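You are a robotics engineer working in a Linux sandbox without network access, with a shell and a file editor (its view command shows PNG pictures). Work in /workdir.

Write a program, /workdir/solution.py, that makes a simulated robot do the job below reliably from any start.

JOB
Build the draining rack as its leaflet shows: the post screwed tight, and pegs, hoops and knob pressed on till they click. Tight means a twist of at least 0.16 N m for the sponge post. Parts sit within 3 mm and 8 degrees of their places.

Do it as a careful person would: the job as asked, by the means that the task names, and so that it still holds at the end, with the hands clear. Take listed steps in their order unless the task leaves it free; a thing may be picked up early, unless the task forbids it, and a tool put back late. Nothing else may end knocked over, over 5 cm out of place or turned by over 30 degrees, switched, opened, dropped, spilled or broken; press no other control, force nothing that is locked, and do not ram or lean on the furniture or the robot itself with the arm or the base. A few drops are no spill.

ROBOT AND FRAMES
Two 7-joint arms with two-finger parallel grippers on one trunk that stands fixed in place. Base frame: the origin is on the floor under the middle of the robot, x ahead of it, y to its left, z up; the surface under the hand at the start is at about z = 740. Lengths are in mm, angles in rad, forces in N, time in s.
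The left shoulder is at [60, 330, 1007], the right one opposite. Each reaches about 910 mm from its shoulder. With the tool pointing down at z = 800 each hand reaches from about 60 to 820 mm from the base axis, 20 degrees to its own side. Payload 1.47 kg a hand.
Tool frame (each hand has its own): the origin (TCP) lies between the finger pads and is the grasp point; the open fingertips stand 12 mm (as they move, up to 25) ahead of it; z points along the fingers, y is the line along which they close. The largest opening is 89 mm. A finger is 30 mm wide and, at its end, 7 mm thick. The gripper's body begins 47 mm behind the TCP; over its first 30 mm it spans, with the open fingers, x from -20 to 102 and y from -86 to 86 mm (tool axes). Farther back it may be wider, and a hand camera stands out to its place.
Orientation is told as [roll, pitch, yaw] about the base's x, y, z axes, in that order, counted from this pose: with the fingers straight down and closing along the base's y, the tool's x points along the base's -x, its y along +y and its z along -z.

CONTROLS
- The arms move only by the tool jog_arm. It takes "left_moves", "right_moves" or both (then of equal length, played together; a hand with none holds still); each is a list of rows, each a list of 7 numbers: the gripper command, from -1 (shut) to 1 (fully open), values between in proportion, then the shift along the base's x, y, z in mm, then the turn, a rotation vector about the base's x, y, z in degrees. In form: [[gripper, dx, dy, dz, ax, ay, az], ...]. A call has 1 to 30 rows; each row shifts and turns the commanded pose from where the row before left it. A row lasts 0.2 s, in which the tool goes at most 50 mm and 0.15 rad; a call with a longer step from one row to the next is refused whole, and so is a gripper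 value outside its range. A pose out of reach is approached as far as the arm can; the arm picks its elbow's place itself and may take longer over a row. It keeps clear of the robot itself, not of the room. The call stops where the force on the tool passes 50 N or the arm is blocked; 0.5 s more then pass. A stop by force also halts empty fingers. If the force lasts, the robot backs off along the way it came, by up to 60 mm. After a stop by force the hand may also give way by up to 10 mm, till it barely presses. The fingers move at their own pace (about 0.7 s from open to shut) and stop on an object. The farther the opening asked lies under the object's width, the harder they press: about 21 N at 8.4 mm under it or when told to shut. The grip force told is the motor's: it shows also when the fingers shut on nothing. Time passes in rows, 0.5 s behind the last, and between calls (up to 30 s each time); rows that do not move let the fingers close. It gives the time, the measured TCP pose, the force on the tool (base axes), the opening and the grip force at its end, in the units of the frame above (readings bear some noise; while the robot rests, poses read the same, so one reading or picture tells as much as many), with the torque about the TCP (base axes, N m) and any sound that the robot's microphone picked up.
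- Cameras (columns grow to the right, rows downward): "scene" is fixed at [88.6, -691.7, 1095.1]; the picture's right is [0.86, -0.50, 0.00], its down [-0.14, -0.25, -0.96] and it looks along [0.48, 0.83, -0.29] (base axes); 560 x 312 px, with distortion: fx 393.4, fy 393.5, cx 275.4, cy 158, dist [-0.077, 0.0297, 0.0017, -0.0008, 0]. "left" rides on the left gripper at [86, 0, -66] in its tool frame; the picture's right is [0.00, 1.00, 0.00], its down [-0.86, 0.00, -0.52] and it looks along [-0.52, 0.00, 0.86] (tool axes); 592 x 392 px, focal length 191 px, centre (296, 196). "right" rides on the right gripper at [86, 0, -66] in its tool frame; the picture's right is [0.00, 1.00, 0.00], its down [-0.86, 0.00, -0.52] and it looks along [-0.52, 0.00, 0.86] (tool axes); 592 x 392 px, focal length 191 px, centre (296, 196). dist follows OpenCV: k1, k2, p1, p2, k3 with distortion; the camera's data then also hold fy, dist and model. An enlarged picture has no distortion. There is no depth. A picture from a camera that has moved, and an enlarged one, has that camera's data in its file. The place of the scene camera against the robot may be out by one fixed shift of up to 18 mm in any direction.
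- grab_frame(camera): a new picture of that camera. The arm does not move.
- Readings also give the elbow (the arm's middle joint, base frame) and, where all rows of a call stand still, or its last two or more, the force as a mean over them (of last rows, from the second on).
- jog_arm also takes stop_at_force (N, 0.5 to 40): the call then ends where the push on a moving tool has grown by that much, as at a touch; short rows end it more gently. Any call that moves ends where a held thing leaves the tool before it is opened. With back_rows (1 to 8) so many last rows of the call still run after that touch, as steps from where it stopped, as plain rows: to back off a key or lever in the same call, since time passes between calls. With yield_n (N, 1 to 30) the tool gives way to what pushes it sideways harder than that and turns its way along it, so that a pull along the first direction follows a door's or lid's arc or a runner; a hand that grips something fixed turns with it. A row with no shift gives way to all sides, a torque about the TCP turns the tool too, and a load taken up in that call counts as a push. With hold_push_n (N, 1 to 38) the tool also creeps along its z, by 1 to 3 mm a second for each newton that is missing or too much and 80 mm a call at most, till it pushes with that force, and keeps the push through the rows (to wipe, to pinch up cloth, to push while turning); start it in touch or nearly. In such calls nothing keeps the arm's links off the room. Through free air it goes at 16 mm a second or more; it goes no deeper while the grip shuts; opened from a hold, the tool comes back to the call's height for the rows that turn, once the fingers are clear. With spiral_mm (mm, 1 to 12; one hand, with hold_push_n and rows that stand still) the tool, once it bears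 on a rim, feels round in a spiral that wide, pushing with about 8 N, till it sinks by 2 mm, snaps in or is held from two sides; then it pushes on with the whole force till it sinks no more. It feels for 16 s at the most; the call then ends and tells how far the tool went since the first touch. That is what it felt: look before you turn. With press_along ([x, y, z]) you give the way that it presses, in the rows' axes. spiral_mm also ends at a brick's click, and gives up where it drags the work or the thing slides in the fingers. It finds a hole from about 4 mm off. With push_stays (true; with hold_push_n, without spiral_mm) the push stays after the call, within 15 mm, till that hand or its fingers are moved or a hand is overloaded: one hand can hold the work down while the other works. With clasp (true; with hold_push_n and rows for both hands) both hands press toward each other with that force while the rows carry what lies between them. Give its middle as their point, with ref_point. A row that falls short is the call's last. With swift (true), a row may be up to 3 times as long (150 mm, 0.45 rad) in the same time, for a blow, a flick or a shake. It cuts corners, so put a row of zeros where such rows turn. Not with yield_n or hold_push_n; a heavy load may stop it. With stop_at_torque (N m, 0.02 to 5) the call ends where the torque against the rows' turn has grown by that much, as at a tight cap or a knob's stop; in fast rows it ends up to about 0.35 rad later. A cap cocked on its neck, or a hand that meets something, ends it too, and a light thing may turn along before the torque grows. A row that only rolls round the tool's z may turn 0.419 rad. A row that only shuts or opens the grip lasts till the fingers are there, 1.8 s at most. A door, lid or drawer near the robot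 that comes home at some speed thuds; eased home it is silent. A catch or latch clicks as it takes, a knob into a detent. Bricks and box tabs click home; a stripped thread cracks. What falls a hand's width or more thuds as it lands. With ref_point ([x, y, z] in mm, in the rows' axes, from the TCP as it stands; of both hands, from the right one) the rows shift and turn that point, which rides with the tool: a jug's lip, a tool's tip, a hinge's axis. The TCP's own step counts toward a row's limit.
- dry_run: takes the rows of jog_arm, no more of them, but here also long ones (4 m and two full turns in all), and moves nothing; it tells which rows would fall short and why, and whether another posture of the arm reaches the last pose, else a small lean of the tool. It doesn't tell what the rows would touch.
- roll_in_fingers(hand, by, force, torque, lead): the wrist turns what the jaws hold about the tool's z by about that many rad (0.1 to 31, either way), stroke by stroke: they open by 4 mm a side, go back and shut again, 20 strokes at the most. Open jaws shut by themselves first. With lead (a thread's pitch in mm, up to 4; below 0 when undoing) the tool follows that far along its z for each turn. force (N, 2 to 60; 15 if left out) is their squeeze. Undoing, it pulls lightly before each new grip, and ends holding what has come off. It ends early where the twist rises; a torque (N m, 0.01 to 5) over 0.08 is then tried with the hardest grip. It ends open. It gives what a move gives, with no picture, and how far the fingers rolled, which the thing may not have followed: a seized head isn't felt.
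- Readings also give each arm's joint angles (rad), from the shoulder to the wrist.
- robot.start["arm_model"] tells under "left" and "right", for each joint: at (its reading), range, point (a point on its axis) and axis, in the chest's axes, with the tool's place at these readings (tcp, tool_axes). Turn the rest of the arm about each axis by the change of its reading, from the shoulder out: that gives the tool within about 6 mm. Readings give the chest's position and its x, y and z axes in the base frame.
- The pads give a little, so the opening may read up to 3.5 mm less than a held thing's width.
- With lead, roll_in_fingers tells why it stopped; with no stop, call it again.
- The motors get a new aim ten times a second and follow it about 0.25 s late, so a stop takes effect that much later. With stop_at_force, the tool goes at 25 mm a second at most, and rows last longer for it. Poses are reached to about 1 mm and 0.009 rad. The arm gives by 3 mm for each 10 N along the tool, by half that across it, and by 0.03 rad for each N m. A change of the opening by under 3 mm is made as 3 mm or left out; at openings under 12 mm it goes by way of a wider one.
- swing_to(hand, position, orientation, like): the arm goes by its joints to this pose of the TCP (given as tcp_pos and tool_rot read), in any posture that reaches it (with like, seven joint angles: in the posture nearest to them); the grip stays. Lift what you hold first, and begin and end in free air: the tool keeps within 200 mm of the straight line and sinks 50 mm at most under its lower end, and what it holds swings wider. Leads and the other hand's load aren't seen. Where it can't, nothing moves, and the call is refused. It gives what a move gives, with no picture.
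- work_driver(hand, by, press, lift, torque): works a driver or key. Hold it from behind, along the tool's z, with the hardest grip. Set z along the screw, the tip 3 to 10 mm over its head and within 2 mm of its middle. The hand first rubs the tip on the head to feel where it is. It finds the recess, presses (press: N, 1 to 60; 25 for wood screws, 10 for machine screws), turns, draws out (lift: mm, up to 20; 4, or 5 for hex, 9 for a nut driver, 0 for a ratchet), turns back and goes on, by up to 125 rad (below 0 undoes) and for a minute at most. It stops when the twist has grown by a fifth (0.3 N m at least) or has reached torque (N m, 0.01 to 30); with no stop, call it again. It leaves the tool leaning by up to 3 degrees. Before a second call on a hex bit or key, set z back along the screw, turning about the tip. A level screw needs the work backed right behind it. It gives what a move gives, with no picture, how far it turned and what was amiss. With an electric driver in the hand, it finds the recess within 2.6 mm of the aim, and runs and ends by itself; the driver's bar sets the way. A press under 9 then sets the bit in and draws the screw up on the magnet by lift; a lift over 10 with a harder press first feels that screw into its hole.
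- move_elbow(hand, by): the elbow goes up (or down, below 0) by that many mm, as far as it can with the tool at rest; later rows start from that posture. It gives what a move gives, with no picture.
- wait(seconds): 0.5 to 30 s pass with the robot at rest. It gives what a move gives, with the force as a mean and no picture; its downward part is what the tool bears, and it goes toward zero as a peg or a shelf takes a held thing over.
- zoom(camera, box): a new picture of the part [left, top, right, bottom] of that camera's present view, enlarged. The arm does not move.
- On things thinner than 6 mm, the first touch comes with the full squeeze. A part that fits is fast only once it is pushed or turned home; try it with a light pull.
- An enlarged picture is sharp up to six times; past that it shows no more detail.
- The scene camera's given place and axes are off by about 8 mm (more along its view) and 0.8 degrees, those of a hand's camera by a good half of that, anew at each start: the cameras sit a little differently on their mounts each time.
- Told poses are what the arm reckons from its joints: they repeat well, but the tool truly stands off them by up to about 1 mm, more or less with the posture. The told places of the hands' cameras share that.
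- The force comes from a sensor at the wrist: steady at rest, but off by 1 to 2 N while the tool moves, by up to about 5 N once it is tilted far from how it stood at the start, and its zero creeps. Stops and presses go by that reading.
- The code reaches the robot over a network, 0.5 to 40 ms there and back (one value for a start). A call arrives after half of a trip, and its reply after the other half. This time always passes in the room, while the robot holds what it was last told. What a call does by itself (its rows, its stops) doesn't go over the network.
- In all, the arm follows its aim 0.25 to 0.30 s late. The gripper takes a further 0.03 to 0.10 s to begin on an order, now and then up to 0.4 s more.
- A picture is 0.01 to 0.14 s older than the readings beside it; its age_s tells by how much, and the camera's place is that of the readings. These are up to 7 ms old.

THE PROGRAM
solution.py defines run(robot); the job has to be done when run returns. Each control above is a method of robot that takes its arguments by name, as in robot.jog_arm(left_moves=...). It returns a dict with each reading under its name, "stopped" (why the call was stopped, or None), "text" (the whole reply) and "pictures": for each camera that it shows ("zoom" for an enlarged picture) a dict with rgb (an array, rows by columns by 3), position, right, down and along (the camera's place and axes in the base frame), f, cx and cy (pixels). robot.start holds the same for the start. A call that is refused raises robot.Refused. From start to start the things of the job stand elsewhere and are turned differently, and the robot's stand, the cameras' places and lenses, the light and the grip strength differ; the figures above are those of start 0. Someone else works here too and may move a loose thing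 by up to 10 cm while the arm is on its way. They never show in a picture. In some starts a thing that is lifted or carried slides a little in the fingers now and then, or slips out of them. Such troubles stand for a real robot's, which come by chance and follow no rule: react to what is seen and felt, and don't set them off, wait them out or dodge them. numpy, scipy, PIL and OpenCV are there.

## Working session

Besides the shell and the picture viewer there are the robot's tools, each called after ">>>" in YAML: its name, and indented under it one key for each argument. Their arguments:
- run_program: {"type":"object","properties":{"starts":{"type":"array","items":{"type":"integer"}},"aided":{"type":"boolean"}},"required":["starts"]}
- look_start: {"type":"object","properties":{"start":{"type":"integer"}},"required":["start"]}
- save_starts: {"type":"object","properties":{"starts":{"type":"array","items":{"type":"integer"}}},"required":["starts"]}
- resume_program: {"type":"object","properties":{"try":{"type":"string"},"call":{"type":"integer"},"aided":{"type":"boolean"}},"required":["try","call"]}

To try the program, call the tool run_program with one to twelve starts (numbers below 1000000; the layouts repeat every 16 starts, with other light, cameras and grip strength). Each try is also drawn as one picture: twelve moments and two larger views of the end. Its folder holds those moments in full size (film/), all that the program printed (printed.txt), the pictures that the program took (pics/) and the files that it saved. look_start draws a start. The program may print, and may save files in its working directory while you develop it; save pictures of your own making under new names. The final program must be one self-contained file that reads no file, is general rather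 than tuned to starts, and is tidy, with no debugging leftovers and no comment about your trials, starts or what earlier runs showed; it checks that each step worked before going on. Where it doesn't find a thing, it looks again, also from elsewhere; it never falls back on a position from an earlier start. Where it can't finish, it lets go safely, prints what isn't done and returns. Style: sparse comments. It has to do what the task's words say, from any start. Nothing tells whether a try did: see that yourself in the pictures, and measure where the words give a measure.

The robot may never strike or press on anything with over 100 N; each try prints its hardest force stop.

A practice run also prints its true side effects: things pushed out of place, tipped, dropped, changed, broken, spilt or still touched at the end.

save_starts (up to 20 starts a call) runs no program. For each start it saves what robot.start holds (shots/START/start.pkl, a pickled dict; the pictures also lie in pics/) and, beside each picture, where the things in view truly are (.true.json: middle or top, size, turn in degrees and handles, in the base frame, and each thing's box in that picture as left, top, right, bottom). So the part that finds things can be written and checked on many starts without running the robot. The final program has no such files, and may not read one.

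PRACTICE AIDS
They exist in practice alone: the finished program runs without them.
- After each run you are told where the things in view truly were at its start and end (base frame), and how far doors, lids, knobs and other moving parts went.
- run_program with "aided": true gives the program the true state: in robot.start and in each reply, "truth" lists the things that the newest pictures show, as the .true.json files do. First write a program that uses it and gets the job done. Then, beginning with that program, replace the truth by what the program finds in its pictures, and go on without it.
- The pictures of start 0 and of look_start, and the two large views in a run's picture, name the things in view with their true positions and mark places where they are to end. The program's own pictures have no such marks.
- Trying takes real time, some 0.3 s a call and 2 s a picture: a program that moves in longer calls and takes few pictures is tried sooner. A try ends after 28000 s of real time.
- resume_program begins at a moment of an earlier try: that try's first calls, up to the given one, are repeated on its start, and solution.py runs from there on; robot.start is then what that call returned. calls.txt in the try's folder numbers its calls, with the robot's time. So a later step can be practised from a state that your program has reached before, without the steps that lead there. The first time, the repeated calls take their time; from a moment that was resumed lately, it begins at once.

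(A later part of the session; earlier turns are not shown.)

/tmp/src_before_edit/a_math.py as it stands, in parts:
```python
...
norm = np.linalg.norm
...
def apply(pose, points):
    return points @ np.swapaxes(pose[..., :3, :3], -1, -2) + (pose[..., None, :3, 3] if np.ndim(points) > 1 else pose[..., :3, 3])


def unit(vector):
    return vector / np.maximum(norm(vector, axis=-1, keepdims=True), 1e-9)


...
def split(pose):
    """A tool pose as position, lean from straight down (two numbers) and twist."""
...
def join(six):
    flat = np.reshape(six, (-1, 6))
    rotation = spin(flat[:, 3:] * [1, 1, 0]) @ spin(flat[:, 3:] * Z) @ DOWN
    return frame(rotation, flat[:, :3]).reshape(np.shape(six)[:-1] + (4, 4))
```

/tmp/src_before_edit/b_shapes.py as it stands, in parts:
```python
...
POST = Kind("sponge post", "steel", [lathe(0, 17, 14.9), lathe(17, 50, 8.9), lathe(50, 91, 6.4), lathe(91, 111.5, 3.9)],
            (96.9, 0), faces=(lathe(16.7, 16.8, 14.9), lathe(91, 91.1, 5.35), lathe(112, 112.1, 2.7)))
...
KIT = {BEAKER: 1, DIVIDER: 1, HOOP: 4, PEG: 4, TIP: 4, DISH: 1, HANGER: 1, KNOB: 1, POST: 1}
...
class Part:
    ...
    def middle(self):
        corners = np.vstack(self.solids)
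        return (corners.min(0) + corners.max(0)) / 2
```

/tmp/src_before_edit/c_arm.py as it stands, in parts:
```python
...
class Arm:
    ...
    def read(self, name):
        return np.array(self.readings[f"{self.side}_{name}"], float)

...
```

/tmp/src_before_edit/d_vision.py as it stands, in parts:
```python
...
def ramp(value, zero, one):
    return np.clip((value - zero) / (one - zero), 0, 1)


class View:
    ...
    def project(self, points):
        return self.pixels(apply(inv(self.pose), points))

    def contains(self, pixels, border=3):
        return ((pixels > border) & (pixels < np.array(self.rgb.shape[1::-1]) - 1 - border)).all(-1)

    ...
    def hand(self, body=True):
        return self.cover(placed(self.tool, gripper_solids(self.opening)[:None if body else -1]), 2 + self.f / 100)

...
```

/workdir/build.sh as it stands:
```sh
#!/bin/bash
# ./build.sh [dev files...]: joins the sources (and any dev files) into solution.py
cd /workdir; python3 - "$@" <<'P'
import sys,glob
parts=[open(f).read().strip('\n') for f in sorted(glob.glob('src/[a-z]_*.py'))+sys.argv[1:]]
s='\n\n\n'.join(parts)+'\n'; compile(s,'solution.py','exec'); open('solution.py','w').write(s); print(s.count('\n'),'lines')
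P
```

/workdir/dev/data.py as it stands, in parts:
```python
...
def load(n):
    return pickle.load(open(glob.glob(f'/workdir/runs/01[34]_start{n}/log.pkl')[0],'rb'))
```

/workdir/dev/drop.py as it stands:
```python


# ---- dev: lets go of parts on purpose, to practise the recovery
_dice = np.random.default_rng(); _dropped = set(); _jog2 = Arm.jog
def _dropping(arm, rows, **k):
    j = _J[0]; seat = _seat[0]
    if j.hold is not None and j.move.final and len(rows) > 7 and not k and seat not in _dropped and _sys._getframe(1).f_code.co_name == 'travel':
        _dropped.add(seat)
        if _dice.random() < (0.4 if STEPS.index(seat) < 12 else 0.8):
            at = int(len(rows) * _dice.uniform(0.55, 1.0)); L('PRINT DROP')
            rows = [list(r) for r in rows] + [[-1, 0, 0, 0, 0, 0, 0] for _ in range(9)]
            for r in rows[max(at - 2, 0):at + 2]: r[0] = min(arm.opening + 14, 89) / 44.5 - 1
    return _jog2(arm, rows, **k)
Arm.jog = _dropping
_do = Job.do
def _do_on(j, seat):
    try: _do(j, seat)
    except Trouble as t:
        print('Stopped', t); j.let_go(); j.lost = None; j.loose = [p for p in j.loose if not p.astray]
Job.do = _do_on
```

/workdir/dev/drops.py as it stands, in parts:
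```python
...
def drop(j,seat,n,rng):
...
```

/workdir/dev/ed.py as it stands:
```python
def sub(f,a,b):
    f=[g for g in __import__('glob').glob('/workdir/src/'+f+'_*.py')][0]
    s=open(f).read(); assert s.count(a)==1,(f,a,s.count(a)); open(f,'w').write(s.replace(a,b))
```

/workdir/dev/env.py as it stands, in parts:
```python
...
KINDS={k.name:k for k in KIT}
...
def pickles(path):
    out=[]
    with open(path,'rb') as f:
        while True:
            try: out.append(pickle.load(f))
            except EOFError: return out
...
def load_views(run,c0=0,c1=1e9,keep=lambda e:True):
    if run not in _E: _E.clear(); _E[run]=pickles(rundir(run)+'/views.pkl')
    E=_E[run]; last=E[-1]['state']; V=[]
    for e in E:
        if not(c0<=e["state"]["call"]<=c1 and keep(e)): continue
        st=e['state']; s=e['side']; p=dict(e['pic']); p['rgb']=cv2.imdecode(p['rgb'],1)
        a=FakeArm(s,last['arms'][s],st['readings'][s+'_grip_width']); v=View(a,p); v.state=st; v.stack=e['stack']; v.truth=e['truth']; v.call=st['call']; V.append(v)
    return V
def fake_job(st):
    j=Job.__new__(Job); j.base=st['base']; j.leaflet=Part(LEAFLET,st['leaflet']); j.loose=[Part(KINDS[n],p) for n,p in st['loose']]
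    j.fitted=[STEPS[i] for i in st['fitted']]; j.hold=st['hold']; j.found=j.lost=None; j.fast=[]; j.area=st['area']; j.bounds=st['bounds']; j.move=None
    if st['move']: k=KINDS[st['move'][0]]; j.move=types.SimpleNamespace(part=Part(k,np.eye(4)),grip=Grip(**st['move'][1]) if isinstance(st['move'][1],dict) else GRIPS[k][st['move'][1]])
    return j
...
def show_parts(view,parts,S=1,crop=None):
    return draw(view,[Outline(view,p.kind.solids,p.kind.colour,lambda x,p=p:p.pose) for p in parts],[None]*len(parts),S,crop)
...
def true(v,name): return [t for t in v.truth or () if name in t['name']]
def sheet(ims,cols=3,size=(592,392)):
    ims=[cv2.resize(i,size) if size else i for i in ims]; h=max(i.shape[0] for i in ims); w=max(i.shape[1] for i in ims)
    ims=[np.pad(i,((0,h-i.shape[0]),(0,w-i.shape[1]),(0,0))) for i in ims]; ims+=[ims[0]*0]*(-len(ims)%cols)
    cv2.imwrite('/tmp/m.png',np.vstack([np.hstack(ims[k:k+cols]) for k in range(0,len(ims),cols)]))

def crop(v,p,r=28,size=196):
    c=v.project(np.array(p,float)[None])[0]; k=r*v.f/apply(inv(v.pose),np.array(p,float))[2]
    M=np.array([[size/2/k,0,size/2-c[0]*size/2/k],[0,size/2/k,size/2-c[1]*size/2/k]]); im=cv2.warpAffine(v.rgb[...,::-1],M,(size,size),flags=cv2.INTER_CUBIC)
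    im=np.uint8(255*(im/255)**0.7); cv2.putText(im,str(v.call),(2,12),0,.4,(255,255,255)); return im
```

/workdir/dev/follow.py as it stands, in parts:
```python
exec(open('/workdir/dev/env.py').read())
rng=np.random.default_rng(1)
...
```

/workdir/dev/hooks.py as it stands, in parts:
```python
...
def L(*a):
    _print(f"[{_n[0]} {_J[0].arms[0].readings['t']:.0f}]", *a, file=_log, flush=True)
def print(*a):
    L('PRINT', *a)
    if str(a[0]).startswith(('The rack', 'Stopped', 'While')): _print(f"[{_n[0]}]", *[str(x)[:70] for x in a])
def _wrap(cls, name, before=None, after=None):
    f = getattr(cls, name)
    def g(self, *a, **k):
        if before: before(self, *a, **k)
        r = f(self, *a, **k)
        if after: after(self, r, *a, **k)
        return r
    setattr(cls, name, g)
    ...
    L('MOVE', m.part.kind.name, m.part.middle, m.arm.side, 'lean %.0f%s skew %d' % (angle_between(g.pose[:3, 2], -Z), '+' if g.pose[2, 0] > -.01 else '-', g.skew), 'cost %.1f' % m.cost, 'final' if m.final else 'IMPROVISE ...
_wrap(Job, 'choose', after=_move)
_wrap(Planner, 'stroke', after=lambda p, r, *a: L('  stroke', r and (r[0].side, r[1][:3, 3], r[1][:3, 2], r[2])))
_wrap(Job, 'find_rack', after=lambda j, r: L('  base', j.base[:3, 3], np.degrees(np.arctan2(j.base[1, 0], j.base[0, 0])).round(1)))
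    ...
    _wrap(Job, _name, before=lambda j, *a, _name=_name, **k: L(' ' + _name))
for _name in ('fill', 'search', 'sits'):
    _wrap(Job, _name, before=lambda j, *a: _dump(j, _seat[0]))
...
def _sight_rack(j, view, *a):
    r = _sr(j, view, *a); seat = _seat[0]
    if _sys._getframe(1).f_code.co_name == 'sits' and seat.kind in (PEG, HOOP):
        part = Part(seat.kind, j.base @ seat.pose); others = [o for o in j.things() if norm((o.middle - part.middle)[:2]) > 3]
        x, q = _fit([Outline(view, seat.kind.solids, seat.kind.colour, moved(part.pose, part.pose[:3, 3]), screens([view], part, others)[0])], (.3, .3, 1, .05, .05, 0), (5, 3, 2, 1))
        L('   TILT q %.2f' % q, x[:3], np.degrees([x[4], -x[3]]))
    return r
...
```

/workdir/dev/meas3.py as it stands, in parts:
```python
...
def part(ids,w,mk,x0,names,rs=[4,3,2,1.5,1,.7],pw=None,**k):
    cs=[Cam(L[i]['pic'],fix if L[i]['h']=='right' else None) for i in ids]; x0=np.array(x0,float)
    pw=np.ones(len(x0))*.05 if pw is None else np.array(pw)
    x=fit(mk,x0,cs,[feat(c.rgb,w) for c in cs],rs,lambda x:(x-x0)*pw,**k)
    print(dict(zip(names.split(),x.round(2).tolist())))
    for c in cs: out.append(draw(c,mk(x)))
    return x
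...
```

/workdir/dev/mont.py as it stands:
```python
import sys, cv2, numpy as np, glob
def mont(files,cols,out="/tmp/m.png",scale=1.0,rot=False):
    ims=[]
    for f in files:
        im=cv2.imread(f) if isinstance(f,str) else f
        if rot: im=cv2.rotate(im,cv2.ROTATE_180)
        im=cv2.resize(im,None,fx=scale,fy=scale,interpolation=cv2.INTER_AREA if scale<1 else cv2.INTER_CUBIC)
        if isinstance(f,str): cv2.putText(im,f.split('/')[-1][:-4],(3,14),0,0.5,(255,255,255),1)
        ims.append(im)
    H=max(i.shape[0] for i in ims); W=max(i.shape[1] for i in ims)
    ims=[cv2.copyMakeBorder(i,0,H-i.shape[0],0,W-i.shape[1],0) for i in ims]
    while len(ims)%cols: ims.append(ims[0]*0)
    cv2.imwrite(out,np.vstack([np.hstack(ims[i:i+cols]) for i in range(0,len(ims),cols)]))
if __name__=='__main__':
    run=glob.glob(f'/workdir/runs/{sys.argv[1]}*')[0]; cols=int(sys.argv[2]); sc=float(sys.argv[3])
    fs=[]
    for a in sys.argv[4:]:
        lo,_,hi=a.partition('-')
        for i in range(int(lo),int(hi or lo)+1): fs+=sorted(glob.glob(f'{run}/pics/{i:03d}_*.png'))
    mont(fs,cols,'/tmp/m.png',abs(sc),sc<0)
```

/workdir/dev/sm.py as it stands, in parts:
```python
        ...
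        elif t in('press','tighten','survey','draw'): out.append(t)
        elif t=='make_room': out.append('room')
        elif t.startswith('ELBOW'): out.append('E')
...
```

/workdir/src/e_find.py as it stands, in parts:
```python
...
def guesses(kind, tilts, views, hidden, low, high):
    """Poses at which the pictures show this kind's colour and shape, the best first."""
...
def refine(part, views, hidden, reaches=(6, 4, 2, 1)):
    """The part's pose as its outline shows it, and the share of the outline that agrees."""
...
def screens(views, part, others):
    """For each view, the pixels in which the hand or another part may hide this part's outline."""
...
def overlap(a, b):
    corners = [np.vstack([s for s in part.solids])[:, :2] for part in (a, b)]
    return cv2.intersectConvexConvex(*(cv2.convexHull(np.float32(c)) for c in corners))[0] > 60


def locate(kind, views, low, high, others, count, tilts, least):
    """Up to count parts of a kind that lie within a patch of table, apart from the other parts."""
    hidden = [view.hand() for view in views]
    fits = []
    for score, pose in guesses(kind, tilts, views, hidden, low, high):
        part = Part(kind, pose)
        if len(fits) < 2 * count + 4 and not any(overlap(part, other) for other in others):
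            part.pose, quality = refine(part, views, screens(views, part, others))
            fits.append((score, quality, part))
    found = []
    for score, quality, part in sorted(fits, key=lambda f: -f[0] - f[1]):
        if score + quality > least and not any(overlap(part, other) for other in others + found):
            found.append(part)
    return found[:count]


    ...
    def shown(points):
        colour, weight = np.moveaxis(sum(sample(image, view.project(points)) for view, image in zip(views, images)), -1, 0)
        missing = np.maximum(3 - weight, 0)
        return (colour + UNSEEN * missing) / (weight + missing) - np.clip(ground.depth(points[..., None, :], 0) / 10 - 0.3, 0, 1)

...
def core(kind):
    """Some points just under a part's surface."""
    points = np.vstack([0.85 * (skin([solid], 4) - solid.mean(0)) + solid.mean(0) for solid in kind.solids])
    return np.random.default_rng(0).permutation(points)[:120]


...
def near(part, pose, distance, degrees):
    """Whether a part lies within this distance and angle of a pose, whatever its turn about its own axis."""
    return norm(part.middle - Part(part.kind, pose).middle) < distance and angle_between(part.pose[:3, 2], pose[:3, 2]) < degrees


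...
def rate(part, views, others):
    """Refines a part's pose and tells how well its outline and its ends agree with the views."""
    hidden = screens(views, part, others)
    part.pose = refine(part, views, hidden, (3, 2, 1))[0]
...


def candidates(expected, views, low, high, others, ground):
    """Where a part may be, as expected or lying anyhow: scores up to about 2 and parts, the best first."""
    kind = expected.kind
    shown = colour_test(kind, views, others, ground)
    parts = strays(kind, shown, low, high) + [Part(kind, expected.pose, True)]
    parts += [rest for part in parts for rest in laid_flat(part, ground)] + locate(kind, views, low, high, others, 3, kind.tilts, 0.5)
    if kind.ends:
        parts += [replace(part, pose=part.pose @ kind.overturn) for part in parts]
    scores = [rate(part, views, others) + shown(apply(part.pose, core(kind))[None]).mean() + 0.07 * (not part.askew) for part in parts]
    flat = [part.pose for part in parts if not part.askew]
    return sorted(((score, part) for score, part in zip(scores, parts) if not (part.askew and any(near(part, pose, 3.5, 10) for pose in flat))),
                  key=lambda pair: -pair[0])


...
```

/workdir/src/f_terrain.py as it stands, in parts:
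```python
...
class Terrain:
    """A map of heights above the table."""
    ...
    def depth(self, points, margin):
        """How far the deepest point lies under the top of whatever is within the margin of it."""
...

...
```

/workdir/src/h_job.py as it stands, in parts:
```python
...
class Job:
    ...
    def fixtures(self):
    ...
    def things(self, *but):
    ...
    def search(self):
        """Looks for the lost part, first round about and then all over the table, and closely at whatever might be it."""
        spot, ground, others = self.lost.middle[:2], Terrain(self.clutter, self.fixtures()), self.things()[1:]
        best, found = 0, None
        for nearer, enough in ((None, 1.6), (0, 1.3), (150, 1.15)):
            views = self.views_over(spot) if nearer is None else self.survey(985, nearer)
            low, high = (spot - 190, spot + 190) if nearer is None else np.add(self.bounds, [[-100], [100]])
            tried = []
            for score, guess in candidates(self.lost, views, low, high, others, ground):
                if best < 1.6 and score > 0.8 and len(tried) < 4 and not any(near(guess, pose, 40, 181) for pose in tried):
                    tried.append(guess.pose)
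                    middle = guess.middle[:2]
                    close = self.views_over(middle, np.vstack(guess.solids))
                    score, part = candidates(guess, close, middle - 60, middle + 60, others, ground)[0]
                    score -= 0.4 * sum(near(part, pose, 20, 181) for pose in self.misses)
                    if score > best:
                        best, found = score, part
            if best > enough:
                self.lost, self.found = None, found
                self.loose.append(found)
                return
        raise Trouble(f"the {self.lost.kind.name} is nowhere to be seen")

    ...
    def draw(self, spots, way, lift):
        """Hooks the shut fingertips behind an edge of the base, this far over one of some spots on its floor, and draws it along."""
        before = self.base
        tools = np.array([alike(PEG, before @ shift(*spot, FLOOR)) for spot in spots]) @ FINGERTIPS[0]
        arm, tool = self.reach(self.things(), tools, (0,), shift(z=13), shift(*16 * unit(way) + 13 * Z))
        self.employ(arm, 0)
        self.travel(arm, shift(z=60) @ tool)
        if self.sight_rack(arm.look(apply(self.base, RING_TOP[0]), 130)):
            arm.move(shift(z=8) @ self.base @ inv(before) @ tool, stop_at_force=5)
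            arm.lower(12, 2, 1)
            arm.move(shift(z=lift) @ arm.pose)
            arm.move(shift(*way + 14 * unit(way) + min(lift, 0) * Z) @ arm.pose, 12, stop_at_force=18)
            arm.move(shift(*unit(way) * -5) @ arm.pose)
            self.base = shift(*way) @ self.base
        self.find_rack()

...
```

```bash
cd /workdir; python3 - <<'P'
exec(open('/workdir/dev/ed.py').read())
sub('h',''' + min(lift, 0) * Z)''',''')''')
s=open('dev/hooks.py').read()
s=s.replace("_sys._getframe(1).f_code.co_name == 'sits' and","_sys._getframe(2).f_code.co_name == 'sits' and")
s=s.replace("_wrap(Job, 'choose', after=_move)","_wrap(Job, 'choose', after=_move)\n_wrap(Job, 'clearing', after=lambda j, m, *a: L('  CLEARING', m and m.part.kind.name, m and m.goal is not None and m.goal[:3, 3]))")
s=s.replace("for _name in ('fill', 'search', 'sits'):","for _name in ('fill', 'search', 'sits'):")
open('dev/hooks.py','w').write(s)
s=open('dev/drop.py').read()
s=s.replace("def _do_on(j, seat):\n","_t00 = _time.time()\n_rise = Job.rise\ndef _rise_cap(j):\n    if _time.time() - _t00 > 3300 and _sys._getframe(1).f_code.co_name == 'do': raise RuntimeError('CAP')\n    _rise(j)\nJob.rise = _rise_cap\ndef _do_on(j, seat):\n")
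open('dev/drop.py','w').write(s)
s=open('dev/env.py').read()
s=s.replace("j.fast=[];","j.fast=[]; j.misses=[];")
open('dev/env.py','w').write(s)
s=open('dev/sm.py').read()
s=s.replace("        elif t=='make_room'","        elif t.startswith('CLEARING'): out.append('C:'+t.split('[')[0].replace('False','').split()[-1])\n        elif t=='make_room'")
open('dev/sm.py','w').write(s)
P
cat > dev/sur3.py <<'P'
exec(open('/workdir/dev/env.py').read())
import os
for d in sorted(sum([glob.glob(f'/workdir/runs/{r}*') for r in sys.argv[1].split(',')],[])):
    run=os.path.basename(d); V=load_views(run,0,100,lambda e:'get_bearings' in e['stack'])
    if not V: continue
    S=pickles(d+'/states.pkl')[0]; j=fake_job(S); old=j.loose; j.loose=[]; s=''
    for kind,c in KIT.items():
        f=locate(kind,V,*j.bounds,j.things(),c,kind.tilts[:1],0.7); j.loose+=f
        o=[p for p in old if p.kind is kind]
        if len(f)<c or len(o)<c or max(min(norm(p.middle-q.middle) for q in o) for p in f)>2: s+=f' {kind.name} new {[p.middle for p in f]} old {[p.middle for p in o]}'
    print(run,s or 'same')
P
python3 dev/sur3.py 022,024,025,028
```

```text
022_start16  sponge post new [array([ 474.49, -166.76,  756.07])] old [array([762.17,  31.85, 756.07])]
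022_start17  sponge post new [array([ 497.36, -130.95,  756.07])] old [array([754.69,  54.12, 756.07])]
022_start18  sponge post new [array([ 430.69, -169.22,  756.07])] old [array([ 796.15, -203.23,  756.07])]
022_start20 same
024_start32 same
024_start33 same
024_start34 same
024_start35 same
025_start36 same
025_start37 same
025_start39 same
025_start40 same
028_start38 same
028_start41 same
028_start42 same
028_start43 same
```

```bash
cd /workdir; cat > dev/post3.py <<'P'
exec(open('/workdir/dev/env.py').read())
import os
ims=[]
for d in sorted(sum([glob.glob(f'/workdir/runs/{r}*') for r in sys.argv[1].split(',')],[])):
    run=os.path.basename(d); V=load_views(run,0,100,lambda e:'get_bearings' in e['stack'])
    if not V: continue
    S=pickles(d+'/states.pkl')[0]; j=fake_job(S); others=[p for p in j.things() if p.kind is not POST]; kind=POST
    hidden=[v.hand() for v in V]; fits=[]
    for score,pose in guesses(kind,kind.tilts[:1],V,hidden,*j.bounds):
        part=Part(kind,pose)
        if len(fits)<6 and not any(overlap(part,o) for o in others):
            part.pose,q=refine(part,V,screens(V,part,others)); fits.append((score,q,part))
    fits.sort(key=lambda f:-f[0]-f[1])
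    print(run,' | '.join('%.2f %.2f (%.0f %.0f)'%(s,q,*p.middle[:2]) for s,q,p in fits[:3]))
    v=min(V,key=lambda v:norm(v.pose[:2,3]-fits[0][2].middle[:2])); ims.append(crop(v,fits[0][2].middle,90))
sheet(ims,8,None)
P
python3 dev/post3.py 022,024,025,028
```

```text
022_start16 0.59 0.39 (474 -167) | 0.45 0.35 (758 534) | 0.44 0.30 (800 489)
022_start17 0.54 0.62 (497 -131) | 0.48 0.31 (497 -141) | 0.41 0.31 (802 494)
022_start18 0.46 0.47 (431 -169) | 0.54 0.22 (851 381) | 0.39 0.32 (430 -194)
022_start20 0.67 0.52 (713 -243) | 0.59 0.30 (714 -255) | 0.50 0.33 (789 579)
024_start32 0.58 0.37 (474 -167) | 0.45 0.41 (757 538) | 0.44 0.26 (451 -174)
024_start33 0.51 0.50 (498 -129) | 0.48 0.23 (869 475) | 0.48 0.21 (841 488)
024_start34 0.50 0.49 (431 -170) | 0.50 0.26 (790 419) | 0.42 0.30 (428 -193)
024_start35 0.63 0.44 (504 -348) | 0.42 0.42 (758 438) | 0.48 0.34 (486 -347)
025_start36 0.62 0.31 (711 -232) | 0.57 0.30 (715 -255) | 0.50 0.22 (790 583)
025_start37 0.57 0.42 (562 -484) | 0.40 0.39 (576 -491) | 0.40 0.27 (751 375)
025_start39 0.62 0.40 (587 -47) | 0.59 0.27 (841 429) | 0.51 0.29 (583 -69)
025_start40 0.60 0.28 (793 488) | 0.58 0.26 (508 -360) | 0.48 0.25 (530 -358)
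028_start38 0.67 0.49 (376 -165) | 0.57 0.33 (385 -194) | 0.55 0.33 (383 -145)
028_start41 0.59 0.31 (613 -348) | 0.47 0.34 (617 -367) | 0.56 0.23 (692 438)
028_start42 0.70 0.39 (599 -204) | 0.59 0.35 (787 582) | 0.53 0.29 (592 -226)
028_start43 0.63 0.54 (647 -291) | 0.55 0.32 (792 529) | 0.46 0.31 (429 387)
```

View /tmp/m.png

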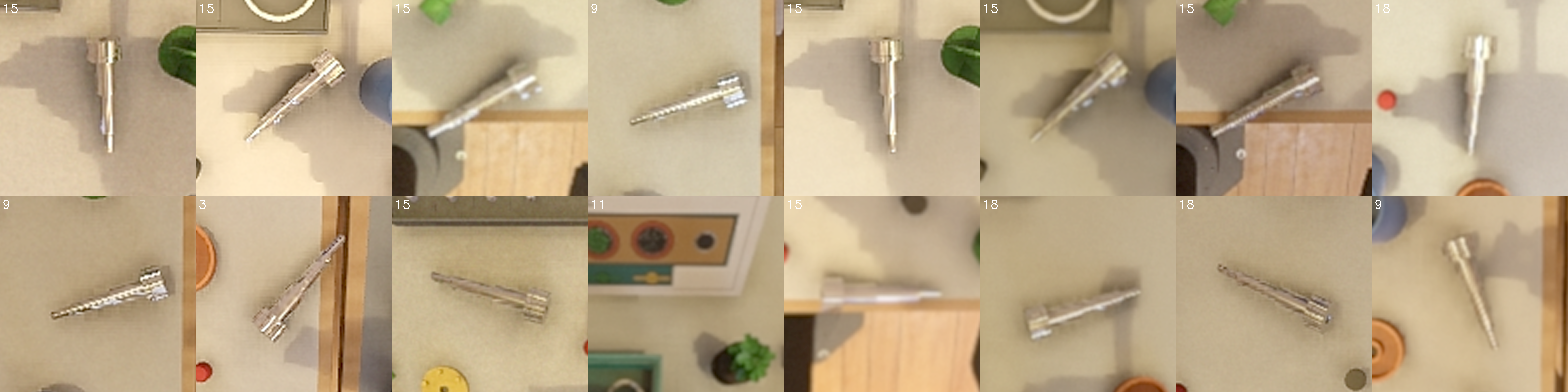

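```bash
cd /workdir; cat > /tmp/t.py <<'P'
exec(open('/workdir/dev/env.py').read())
out=pickle.load(open('/workdir/dev/sur2.pkl','rb'))
false=np.array([(758,534),(800,489),(851,381),(789,579),(790,419),(758,438),(751,375),(841,429),(793,488),(692,438),(429,387)])
for n,(parts,C) in out.items():
    P=[Part(KINDS[k],p) for k,p in parts[2:]]; post=[p for p in P if p.kind is POST]; M=np.array([p.middle[:2] for p in P if p.kind is not POST]); B=parts[0][1][:2,3]
    print(n,B.round(),post and post[0].middle[:2].round(),'near',post and norm(M-post[0].middle[:2],axis=1).min().round(),'box',M.min(0).round(),M.max(0).round(),'max nn %.0f'%max(np.sort(norm(M-m,axis=1))[1] for m in M),'false',np.sort(norm(false[:,None]-M,axis=2).min(1)).round()[:4])
P
python3 /tmp/t.py
```

```text
16 [635.   5.] [ 473. -170.] near 89.0 box [ 412. -330.] [837. 368.] max nn 164 false [ 20.  94. 115. 118.]
17 [636. -22.] [ 494. -127.] near 97.0 box [ 382. -274.] [771. 491.] max nn 235 false [ 46.  91. 112. 124.]
18 [ 687. -115.] [ 430. -169.] near 107.0 box [ 456. -409.] [821. 267.] max nn 154 false [123. 126. 142. 165.]
19 [639. -89.] [ 507. -349.] near 82.0 box [ 370. -396.] [797. 334.] max nn 322 false [116. 140. 191. 197.]
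20 [661.  49.] [ 709. -232.] near 114.0 box [ 449. -265.] [823. 443.] max nn 242 false [28. 72. 77. 78.]
21 [ 576. -153.] [ 563. -489.] near 109.0 box [ 369. -451.] [784. 252.] max nn 169 false [136. 227. 252. 265.]
22 [633. -39.] [ 375. -161.] near 91.0 box [ 390. -312.] [768. 341.] max nn 130 false [ 88. 126. 157. 171.]
23 [ 725. -102.] [583. -47.] near 102.0 box [ 478. -406.] [805. 309.] max nn 146 false [117. 134. 188. 188.]
24 [654. -45.] [ 509. -360.] near 115.0 box [ 410. -347.] [833. 338.] max nn 265 false [ 90. 116. 130. 147.]
25 [588. -97.] [ 595. -354.] near 108.0 box [ 337. -417.] [739. 343.] max nn 125 false [ 60. 204. 223. 238.]
26 [676.  47.] [ 596. -206.] near 104.0 box [ 477. -279.] [815. 425.] max nn 187 false [16. 54. 59. 71.]
27 [676.  -3.] [ 647. -297.] near 112.0 box [ 445. -303.] [797. 371.] max nn 130 false [ 28.  50.  93. 103.]
28 [ 601. -104.] [ 414. -308.] near 111.0 box [ 398. -397.] [818. 315.] max nn 183 false [ 85. 137. 169. 183.]
29 [ 675. -159.] [ 669. -338.] near 102.0 box [ 436. -440.] [747. 255.] max nn 160 false [163. 186. 218. 234.]
30 [627. -51.] [ 487. -254.] near 101.0 box [ 391. -370.] [762. 340.] max nn 131 false [ 49. 129. 145. 178.]
31 [660.  -4.] [ 940. -284.] near 225.0 box [ 439. -338.] [809. 339.] max nn 122 false [51. 60. 95. 98.]
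```

```bash
cd /workdir; grep -E "candidates|search|survey|sight_part|found" runs/025_start40*/log.txt | grep -A14 -B2 search | cut -c1-260 | head -30; cat > /tmp/t.py <<'P'
exec(open('/workdir/dev/env.py').read())
import os
for d in sorted(sum([glob.glob(f'/workdir/runs/{r}*') for r in ('024','025','028')],[])):
    run=os.path.basename(d); V=load_views(run,0,100,lambda e:'get_bearings' in e['stack'])
    S=pickles(d+'/states.pkl')[0]; j=fake_job(S); others=[p for p in j.things() if p.kind is not POST]; kind=POST
    hidden=[v.hand() for v in V]; fits=[]
    for score,pose in guesses(kind,kind.tilts[:1],V,hidden,*j.bounds):
        part=Part(kind,pose)
        if len(fits)<6 and not any(overlap(part,o) for o in others):
            part.pose,q=refine(part,V,screens(V,part,others))
            near_=sorted(V,key=lambda v:norm(v.pose[:2,3]-part.middle[:2]))[:3]
            q3=np.mean([refine(part,[v],screens([v],part,others),(2,1))[1] for v in near_])
            nv=sum(v.contains(v.project(part.middle[None]))[0] and not h[tuple(np.int32(v.project(part.middle[None])[0][::-1]))] for v,h in zip(V,hidden))
            fits.append((score,q,q3,nv,part))
    fits.sort(key=lambda f:-f[0]-f[1])
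    print(run,' | '.join('%.2f %.2f %.2f %d (%.0f %.0f)'%(s,q,q3,nv,*p.middle[:2]) for s,q,q3,nv,p in fits[:3]))
P
python3 /tmp/t.py
```

```text
[61 68]    sight_part q 0.98 n 174 [-0.3  1.8  0.6]
[102 111]    sight_part q 0.96 n 207 [ 0.1  0.5 -0.9]
[110 117]  search
[119 124]   candidates [('1.82', [423.0, 137.0, 753.0], [3.0, -9.0, -1.0], 1), ('1.81', [424.0, 137.0, 754.0], [3.0, -9.0, -1.0], 0)]
[128 129]   candidates [('1.92', [424.0, 138.0, 753.0], [3.0, -9.0, -1.0], 1), ('1.85', [424.0, 137.0, 754.0], [3.0, -9.0, -1.0], 0)]
[128 129] PRINT found cup peg [423.6 137.7 754. ] [ 3.  -9.5 -1.1] False
[131 135]    sight_part q 0.96 n 208 [-0.1  0.3 -0. ]
[139 142]  search
[148 149]   candidates [('1.78', [475.0, 87.0, 753.0], [3.0, -10.0, -1.0], 1), ('1.76', [474.0, 87.0, 754.0], [3.0, -10.0, -1.0], 0)]
[157 156]   candidates [('1.90', [474.0, 88.0, 753.0], [3.0, -10.0, -1.0], 1), ('1.85', [475.0, 87.0, 754.0], [3.0, -10.0, -1.0], 0)]
[157 156] PRINT found cup peg [474.5  87.9 754. ] [ 2.8 -9.6 -1.1] False
[160 162]    sight_part q 0.94 n 207 [-0.1  0.1  0. ]
[198 198]    sight_part q 0.95 n 211 [0.4 0.1 0.4]
[216 220]    sight_part q 0.89 n 177 [-0.5  0.7  1.1]
[238 251]    sight_part q 0.95 n 209 [0.7 0.7 0.5]
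[277 287]    sight_part q 0.96 n 99 [-1.3  0.6]
[307 311]    sight_part q 0.94 n 99 [-0.8 -1.3]
[341 338]    sight_part q 0.96 n 98 [ 1.4 -0.2]
[377 370]    sight_part q 0.97 n 116 [-0.4  0.1]
[412 397]  search
[421 402]   candidates [('1.98', [601.0, -29.0, 828.0], [-1.0, -0.0, -10.0], 1), ('1.97', [601.0, -29.0, 828.0], [-1.0, -0.0, -10.0], 1), ('1.91', [601.0, -28.0, 831.0], [1.0, 0.0, 10.0], 1), ('1.89', [601.0, -28.0, 831.0], [1.0, -0.0, 10.0], 1)]
[430 408]   candidates [('1.82', [601.0, -29.0, 831.0], [0.0, -1.0, 10.0], 1), ('1.82', [601.0, -29.0, 831.0], [0.0, -1.0, 10.0], 1), ('1.77', [601.0, -29.0, 828.0], [0.0, 1.0, -10.0], 1), ('1.74', [601.0, -29.0, 827.0], [-0.0, 1.0, -10.0], 1)]
[430 408] PRINT found peg tip [601.3 -28.7 831.3] [ 0.  -0.7 10. ] True
[436 421]    sight_part q 0.94 n 239 [ 0.7 -0.9  0.2]
[473 452]    sight_part q 0.96 n 217 [0.3 1.  0.3]
[513 489]    sight_part q 0.93 n 189 [ 1.1 -0.4 -0.4]
[553 524]    sight_part q 0.95 n 211 [ 0.8  0.6 -0.2]
[590 572]  search
[599 578]   candidates [('1.14', [827.0, 600.0, 858.0], [-4.0, -7.0, 6.0], 1), ('1.10', [833.0, 614.0, 851.0], [-4.0, -8.0, 5.0], 1), ('1.02', [817.0, 590.0, 870.0], [3.0, 8.0, -6.0], 1), ('0.98', [875.0, 675.0, 781.0], [-5.0, -5.0, 8.0], 1)]
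[608 586]   candidates [('1.15', [874.0, 585.0, 779.0], [-4.0, -4.0, 8.0], 1), ('1.11', [821.0, 605.0, 872.0], [-4.0, -5.0, 7.0], 1), ('1.10', [874.0, 596.0, 767.0], [4.0, 8.0, -5.0], 1), ('1.08', [867.0, 578.0, 788.0], [-4.0, 1.0, 9.0], 1)]
024_start32 0.58 0.37 0.56 10 (474 -167) | 0.45 0.41 0.28 3 (757 538) | 0.44 0.26 0.30 9 (451 -174)
024_start33 0.51 0.50 0.41 8 (498 -129) | 0.48 0.23 0.23 3 (869 475) | 0.48 0.21 0.18 3 (841 488)
024_start34 0.50 0.49 0.46 8 (431 -170) | 0.50 0.26 0.22 3 (790 419) | 0.42 0.30 0.27 8 (428 -193)
024_start35 0.63 0.44 0.47 7 (504 -348) | 0.42 0.42 0.28 3 (758 438) | 0.48 0.34 0.39 7 (486 -347)
025_start36 0.62 0.31 0.33 8 (711 -232) | 0.57 0.30 0.24 8 (715 -255) | 0.50 0.22 0.19 3 (790 583)
025_start37 0.57 0.42 0.40 5 (562 -484) | 0.40 0.39 0.42 5 (576 -491) | 0.40 0.27 0.28 4 (751 375)
025_start39 0.62 0.40 0.48 9 (587 -47) | 0.59 0.27 0.18 3 (841 429) | 0.51 0.29 0.39 10 (583 -69)
025_start40 0.60 0.28 0.20 3 (793 488) | 0.58 0.26 0.31 8 (508 -360) | 0.48 0.25 0.32 8 (530 -358)
028_start38 0.67 0.49 0.46 7 (376 -165) | 0.57 0.33 0.41 8 (385 -194) | 0.55 0.33 0.40 7 (383 -145)
028_start41 0.59 0.31 0.32 7 (613 -348) | 0.47 0.34 0.37 7 (617 -367) | 0.56 0.23 0.21 6 (692 438)
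028_start42 0.70 0.39 0.47 9 (599 -204) | 0.59 0.35 0.28 3 (787 582) | 0.53 0.29 0.41 8 (592 -226)
028_start43 0.63 0.54 0.34 8 (647 -291) | 0.55 0.32 0.22 3 (792 529) | 0.46 0.31 0.35 7 (429 387)
```

```bash
cd /workdir; python3 - <<'P'
exec(open('/workdir/dev/ed.py').read())
sub('e','''def locate(kind''','''def in_sight(part, views):
    return np.mean([view.contains(view.project(part.middle)) for view in views])


def locate(kind''')
sub('e','''            fits.append((score, quality, part))
    found = []
    for score, quality, part in sorted(fits, key=lambda f: -f[0] - f[1]):
        if score + quality > least and''','''            fits.append((score + quality, part))
    found = []
    for score, part in sorted(fits, key=lambda pair: -pair[0] - 0.4 * in_sight(pair[1], views)):
        if score > least and''')
sub('e','''    scores = [rate(part, views, others) + shown(apply(part.pose, core(kind))[None]).mean() + 0.07 * (not part.askew) for part in parts]
''','''    scores, support = [], Terrain(ground.top, others)
    for part in parts:
        outline, points = rate(part, views, others), apply(part.pose, core(kind))
        doubt = 0.07 * part.askew + 0.3 * (1 - in_sight(part, views)) + 0.5 * ramp(-support.depth(points, 9), 10, 30)
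        scores.append(outline + shown(points[None]).mean() - doubt)
''')
sub('h','score > 0.8 and len(tried)','score > 0.6 and len(tried)')
sub('h','((None, 1.6), (0, 1.3), (150, 1.15))','((None, 1.55), (0, 1.25), (150, 1.1))')
sub('h','if best < 1.6 and','if best < 1.55 and')
P
cat > dev/srch.py <<'P'
"""srch.py RUNS [from to] [kind]: all the searches' pictures again"""
exec(open('/workdir/dev/env.py').read())
import os,itertools
ims=[]
for d in sorted(sum([glob.glob(f'/workdir/runs/{r}*') for r in sys.argv[1].split(',')],[])):
    c0,c1=(int(sys.argv[2]),int(sys.argv[3])) if len(sys.argv)>3 else (0,1e9)
    V=load_views(os.path.basename(d),c0,c1,lambda e:'search' in e['stack']); SS=pickles(d+'/states.pkl'); i=0
    while i<len(V)-2:
        sur='survey' in V[i].stack; vs=V[i:i+(12 if sur else 3)]; i+=len(vs); st=vs[0].state; j=fake_job(st); kind=KINDS[st['lost'][0]]
        if len(sys.argv)>4 and sys.argv[4] not in kind.name: continue
        clutter=cv2.imdecode(SS[0]['clutter'],0); ground=Terrain(clutter,j.fixtures()); lost=Part(kind,st['lost'][1])
        A=np.zeros((3,3)); b=np.zeros(3)
        for v in vs:
            u=unit(v.pose[:3,:3]@np.r_[(np.array(v.rgb.shape[1::-1])/2-v.centre)/v.f,1]); M=np.eye(3)-np.outer(u,u); A+=M; b+=M@v.pose[:3,3]
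        mid=np.linalg.solve(A,b)[:2]; t=time.time(); close=vs[0].f>200
        lo,hi=np.add(j.bounds,[[-100],[100]]) if sur else (mid-60,mid+60) if close else (lost.middle[:2]-190,lost.middle[:2]+190)
        C=candidates(lost,vs,lo,hi,j.things()[1:],ground); tried=[]
        for s,p in C:
            if not any(near(p,q.pose,40,181) for _,q in tried): tried.append((s,p))
        T=true(vs[-1],kind.name)
        print(os.path.basename(d)[4:],st['call'],kind.name.split()[-1],'SUR' if sur else 'close' if close else 'local','%.0fs'%(time.time()-t),' '.join('%.2f(%d,%d,%d;%d)%s'%(s,*p.middle[:2],p.middle[2]-740,round(p.pose[2,2]*10),'/'*p.askew) for s,p in tried[:1 if close else 4]),'T',*[np.int32(t['centre']) for t in T if len(T)==1],flush=True)
        if close: ims.append(show_parts(vs[0],[C[0][1]],1,30))
pickle.dump(ims,open('/tmp/ims.pkl','wb'))
P
python3 dev/srch.py 025_start40 580 800; python3 dev/srch.py 028_start41 950 1050
```

```text
start40 593 post local 2s 1.07(827,601,118;6)/ 1.01(872,678,40;8)/ 0.94(844,632,94;6)/ 0.87(875,576,89;8)/ T
start40 602 post close 2s 1.05(872,579,43;8)/ T
start40 611 post close 2s 1.06(874,581,43;8)/ T
start40 620 post close 2s 0.89(788,506,32;-6)/ T
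start40 630 post SUR 8s 0.83(512,-363,16;-1) 0.72(783,-39,42;-5)/ 0.59(787,504,50;10)/ 0.59(639,-488,55;10) T
start40 650 post close 2s 1.26(512,-364,16;-1) T
start41 973 hanger local 3s 0.51(646,-26,18;-10) 0.48(648,-59,50;2)/ 0.45(645,20,18;-10) -0.29(618,-174,189;-10)/ T [ 339 -190  747]
start41 983 hanger SUR 9s 0.87(347,-191,23;0) 0.35(495,489,23;0) -0.53(620,-173,189;10)/ T [ 339 -190  747]
start41 1002 hanger SUR 10s 0.85(348,-190,23;0) 0.41(490,483,23;0) -0.57(621,-172,192;-10)/ T [ 339 -190  747]
start41 1023 hanger local 3s 0.51(646,-25,18;-10) 0.45(647,20,18;10) 0.41(647,-60,42;-1)/ -0.28(618,-173,189;-10)/ T [ 339 -190  747]
start41 1033 hanger SUR 10s 0.88(348,-193,23;0) 0.36(492,487,23;0) -0.54(622,-172,188;-10)/ T [ 339 -190  747]
```

```bash
cd /workdir; ./build.sh dev/hooks.py
```

```text
2048 lines
```

>>> run_program:
  starts: [44,45,46,47]

```text
start 44: the program ran to its end; ended at 809 s after 840 calls; force stops 0; side effects: none; picture: runs/029_start44/film.png
truly, at the start (base frame, mm): draining rack base middle [602.0, -103.0, 752.0], turned -85.0 degrees; peg tip middle [471.0, -110.0, 750.0], turned 104.0 degrees; peg tip middle [763.0, 238.0, 750.0], turned -160.0 degrees; peg tip middle [397.0, 154.0, 750.0], turned 133.0 degrees; peg tip middle [502.0, 70.0, 750.0], turned -6.0 degrees; cutlery beaker middle [752.0, -360.0, 780.0], turned 7.0 degrees; cutlery divider middle [670.0, -352.0, 788.0], turned 87.0 degrees; sponge dish middle [592.0, -389.0, 747.0], turned -88.0 degrees; brush hanger middle [480.0, -399.0, 747.0], turned 99.0 degrees; plate hoop middle [654.0, 225.0, 779.0], turned -98.0 degrees; plate hoop middle [613.0, 180.0, 779.0], turned -86.0 degrees; plate hoop middle [625.0, 131.0, 779.0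], turned -76.0 degrees; plate hoop middle [578.0, 78.0, 779.0], turned -98.0 degrees; cup peg middle [474.0, 312.0, 750.0], turned 53.0 degrees; cup peg middle [506.0, 173.0, 750.0], turned -134.0 degrees; cup peg middle [815.0, 164.0, 750.0], turned 179.0 degrees
truly, at the end (base frame, mm): draining rack base middle [602.0, -103.0, 752.0], turned -85.0 degrees; peg tip middle [648.0, 17.0, 833.0], turned 169.0 degrees; peg tip middle [660.0, -121.0, 833.0], turned 106.0 degrees; peg tip middle [651.0, -29.0, 833.0], turned -178.0 degrees; peg tip middle [657.0, -74.0, 833.0], turned 13.0 degrees; cutlery beaker middle [573.0, -203.0, 792.0], turned 28.0 degrees; cutlery divider middle [574.0, -203.0, 804.0], turned 95.0 degrees; sponge dish middle [661.0, -195.0, 810.0], turned 157.0 degrees; brush hanger middle [661.0, -195.0, 851.0], turned 95.0 degrees; plate hoop middle [575.0, -92.0, 791.0], turned -85.0 degrees; plate hoop middle [569.0, -24.0, 791.0], turned -85.0 degrees; plate hoop middle [572.0, -58.0, 791.0], turned -85.0 degrees; plate hoop middle [566.0, 10.0, 791.0], turned -85.0 degrees; cup peg middle [656.0, -74.0, 793.0], turned -141.0 degrees; cup peg middle [648.0, 17.0, 793.0], turned -145.0 degrees; cup peg middle [660.0, -121.0, 793.0], turned 49.0 degrees
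[838] The rack is built.
wall 1313 sim 809

start 45: the program ran to its end; ended at 737 s after 764 calls; force stops 0; side effects: none; picture: runs/029_start45/film.png
truly, at the start (base frame, mm): draining rack base middle [677.0, -157.0, 752.0], turned -91.0 degrees; peg tip middle [436.0, 161.0, 750.0], turned -89.0 degrees; peg tip middle [504.0, 64.0, 750.0], turned 25.0 degrees; peg tip middle [549.0, 177.0, 750.0], turned 159.0 degrees; peg tip middle [439.0, 81.0, 750.0], turned -113.0 degrees; cutlery beaker middle [508.0, -324.0, 780.0], turned 12.0 degrees; cutlery divider middle [506.0, -430.0, 788.0], turned -136.0 degrees; sponge dish middle [665.0, -438.0, 747.0], turned -140.0 degrees; brush hanger middle [456.0, -239.0, 747.0], turned -129.0 degrees; plate hoop middle [748.0, 190.0, 779.0], turned -68.0 degrees; plate hoop middle [641.0, 179.0, 779.0], turned -109.0 degrees; plate hoop middle [701.0, 95.0, 779.0], turned -99.0 degrees; plate hoop middle [710.0, 27.0, 779.0], turned -99.0 degrees; cup peg middle [515.0, -99.0, 750.0], turned 131.0 degrees; cup peg middle [524.0, 0.0, 750.0], turned -133.0 degrees; cup peg middle [564.0, 123.0, 750.0], turned -126.0 degrees
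truly, at the end (base frame, mm): draining rack base middle [678.0, -158.0, 752.0], turned -90.0 degrees; peg tip middle [736.0, -42.0, 833.0], turned -88.0 degrees; peg tip middle [735.0, -88.0, 833.0], turned 24.0 degrees; peg tip middle [735.0, -134.0, 833.0], turned -156.0 degrees; peg tip middle [735.0, -180.0, 833.0], turned -128.0 degrees; cutlery beaker middle [640.0, -254.0, 792.0], turned 12.0 degrees; cutlery divider middle [640.0, -255.0, 804.0], turned -180.0 degrees; sponge dish middle [728.0, -254.0, 810.0], turned -80.0 degrees; brush hanger middle [728.0, -253.0, 851.0], turned -90.0 degrees; plate hoop middle [653.0, -110.0, 791.0], turned -90.0 degrees; plate hoop middle [652.0, -144.0, 791.0], turned -90.0 degrees; plate hoop middle [653.0, -42.0, 791.0], turned -90.0 degrees; plate hoop middle [653.0, -76.0, 791.0], turned -90.0 degrees; cup peg middle [735.0, -134.0, 793.0], turned -117.0 degrees; cup peg middle [735.0, -42.0, 793.0], turned -178.0 degrees; cup peg middle [735.0, -180.0, 793.0], turned 169.0 degrees
[762] The rack is built.
wall 1180 sim 737

start 46: the program ran to its end; ended at 734 s after 785 calls; force stops 0; side effects: none; picture: runs/029_start46/film.png
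truly, at the start (base frame, mm): draining rack base middle [627.0, -50.0, 752.0], turned -90.0 degrees; peg tip middle [488.0, -38.0, 750.0], turned -22.0 degrees; peg tip middle [414.0, 342.0, 750.0], turned -12.0 degrees; peg tip middle [433.0, -40.0, 750.0], turned 92.0 degrees; peg tip middle [390.0, -18.0, 750.0], turned 139.0 degrees; cutlery beaker middle [672.0, -293.0, 780.0], turned -80.0 degrees; cutlery divider middle [760.0, -369.0, 788.0], turned -47.0 degrees; sponge dish middle [434.0, -121.0, 747.0], turned 62.0 degrees; brush hanger middle [547.0, -333.0, 747.0], turned -7.0 degrees; plate hoop middle [644.0, 300.0, 779.0], turned -108.0 degrees; plate hoop middle [650.0, 229.0, 779.0], turned -98.0 degrees; plate hoop middle [534.0, 215.0, 779.0], turned -114.0 degrees; plate hoop middle [672.0, 176.0, 779.0], turned -92.0 degrees; cup peg middle [504.0, 124.0, 750.0], turned -135.0 degrees; cup peg middle [439.0, 252.0, 750.0], turned -111.0 degrees; cup peg middle [534.0, 309.0, 750.0], turned 119.0 degrees
truly, at the end (base frame, mm): draining rack base middle [627.0, -51.0, 752.0], turned -90.0 degrees; peg tip middle [685.0, 65.0, 833.0], turned -9.0 degrees; peg tip middle [683.0, -73.0, 833.0], turned 77.0 degrees; peg tip middle [683.0, -27.0, 833.0], turned 92.0 degrees; peg tip middle [683.0, 19.0, 833.0], turned 125.0 degrees; cutlery beaker middle [588.0, -146.0, 792.0], turned -80.0 degrees; cutlery divider middle [589.0, -146.0, 804.0], turned -90.0 degrees; sponge dish middle [677.0, -146.0, 810.0], turned 2.0 degrees; brush hanger middle [676.0, -147.0, 851.0], turned -30.0 degrees; plate hoop middle [601.0, -2.0, 791.0], turned -90.0 degrees; plate hoop middle [601.0, 32.0, 791.0], turned -90.0 degrees; plate hoop middle [601.0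, -36.0, 791.0], turned -90.0 degrees; plate hoop middle [601.0, 66.0, 791.0], turned -90.0 degrees; cup peg middle [684.0, 65.0, 793.0], turned -169.0 degrees; cup peg middle [683.0, -73.0, 793.0], turned -139.0 degrees; cup peg middle [683.0, -27.0, 793.0], turned -138.0 degrees
[783] The rack is built.
wall 1175 sim 734

start 47: the program ran to its end; ended at 1207 s after 1226 calls; force stops 0; side effects: none; picture: runs/029_start47/film.png
truly, at the start (base frame, mm): draining rack base middle [661.0, -2.0, 752.0], turned -88.0 degrees; peg tip middle [439.0, 144.0, 750.0], turned 79.0 degrees; peg tip middle [477.0, -33.0, 750.0], turned 2.0 degrees; peg tip middle [516.0, 328.0, 750.0], turned -14.0 degrees; peg tip middle [541.0, -181.0, 750.0], turned -119.0 degrees; cutlery beaker middle [725.0, -218.0, 780.0], turned -53.0 degrees; cutlery divider middle [522.0, -289.0, 788.0], turned 172.0 degrees; sponge dish middle [609.0, -258.0, 747.0], turned 162.0 degrees; brush hanger middle [691.0, -338.0, 747.0], turned 172.0 degrees; plate hoop middle [778.0, 321.0, 779.0], turned -86.0 degrees; plate hoop middle [809.0, 276.0, 779.0], turned -87.0 degrees; plate hoop middle [687.0, 241.0, 779.0], turned -102.0 degrees; plate hoop middle [701.0, 183.0, 779.0], turned -98.0 degrees; cup peg middle [509.0, 250.0, 750.0], turned 141.0 degrees; cup peg middle [450.0, 339.0, 750.0], turned 127.0 degrees; cup peg middle [592.0, 220.0, 750.0], turned -168.0 degrees
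truly, at the end (base frame, mm): draining rack base middle [656.0, -4.0, 752.0], turned -90.0 degrees; peg tip middle [711.0, -26.0, 833.0], turned 51.0 degrees; peg tip middle [712.0, 20.0, 833.0], turned 64.0 degrees; cutlery beaker middle [725.0, -218.0, 780.0], turned -53.0 degrees; cutlery divider middle [522.0, -289.0, 788.0], turned 172.0 degrees; sponge dish middle [609.0, -258.0, 747.0], turned 162.0 degrees; brush hanger middle [691.0, -338.0, 747.0], turned 172.0 degrees; plate hoop middle [629.0, 78.0, 791.0], turned -90.0 degrees; plate hoop middle [630.0, 10.0, 791.0], turned -90.0 degrees; plate hoop middle [629.0, 112.0, 791.0], turned -89.0 degrees; plate hoop middle [629.0, 44.0, 791.0], turned -89.0 degrees; cup peg middle [711.0, 112.0, 793.0], turned -173.0 degrees; cup peg middle [712.0, -26.0, 793.0], turned -161.0 degrees; cup peg middle [711.0, 66.0, 793.0], turned -123.0 degrees; cup peg middle [712.0, 20.0, 793.0], turned -161.0 degrees; sponge post middle [508.0, 186.0, 750.0], turned -60.0 degrees
[1222] Stopped: the sponge post could not be fitted. Not done: sponge post, sponge dish, brush hanger, knob, cutlery beaker, cutlery 
wall 1865 sim 1207
```

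```bash
cd /workdir; python3 dev/sm.py 029
```

```text
029_start44 survey | 0@19 l65+. | 1@58 r65+. | 2@97 l90-> E !nothru@111 r110+> r65+. | 3@183 l55+s> r0+. | 4@245 r15+. | 5@279 r0+. | 6@309 r15+. | 7@344 l15+ !noshut@356 F(809,312,9;10) l30+. | 8@410 l0+. | 9@446 l0+. | 10@482 l0+. | 11@519 l0+. | 12@554 l45-> r0+. tighten | 13@673 r15+. | 14@704 r0+. | 15@735 r0+. | 16@775 r15-. | 17@807 r0+. !PRINT_The_rack_is_built.
029_start45 survey | 0@19 r65+. | 1@59 r45-. | 2@99 r45-. | 3@142 r65+ r45-. | 4@188 r15+. | 5@221 r15+. | 6@251 r15+. | 7@285 r15+. | 8@315 r30+. | 9@354 r30+. | 10@390 l15+. | 11@433 l30+. | 12@470 r65+s> r0+. tighten | 13@586 r15+. | 14@617 r15+ r15+. | 15@658 r15+. | 16@701 r0+. | 17@731 r0+. !PRINT_The_rack_is_built.
029_start46 survey | 0@19 l65+. T1.7 | 1@58 l45-. | 2@98 r45-. | 3@140 l90+> l65+. | 4@200 l15+. | 5@234 l15+. | 6@268 l15+. | 7@299 l30+. | 8@334 l0+. | 9@370 l0+. | 10@406 l0+. | 11@442 l0+. | 12@479 r65+>* E !nothru@496 r45-> r0+. tighten | 13@621 r45+. | 14@653 r0+ r0+. | 15@686 r0+. | 16@723 r0+. | 17@752 r15+. !PRINT_The_rack_is_built.
029_start47 survey | 0@19 l65+. | 1@58 l45-. | 2@100 l45-. | 3@139 l45-. | 4@179 l15+. | 5@210 l15+. | 6@240 l15+. | 7@274 l30+.6 | 8@348 l0+. | 9@388 l15+. | 10@424 l15+. | 11@460 l30+. | 12@496 draw C:None room !noreach@519 survey* F(793,158,38;-3)/ C:None room survey F(905,-307,16;-1) C:None rI C:None lI C:None lI C:None lI C:None lI C:None lI C:None lI C:None lI C:None lI C:None lI C:None lI C:None lI C:None lI C:None lI C:None lI C:None lI C:None lI C:None lI C:None lI C:None lI C:None lI C:None lI C:None lI C:None lI C:None lI C:None lI C:None lI C:None lI !STOP@1222
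```

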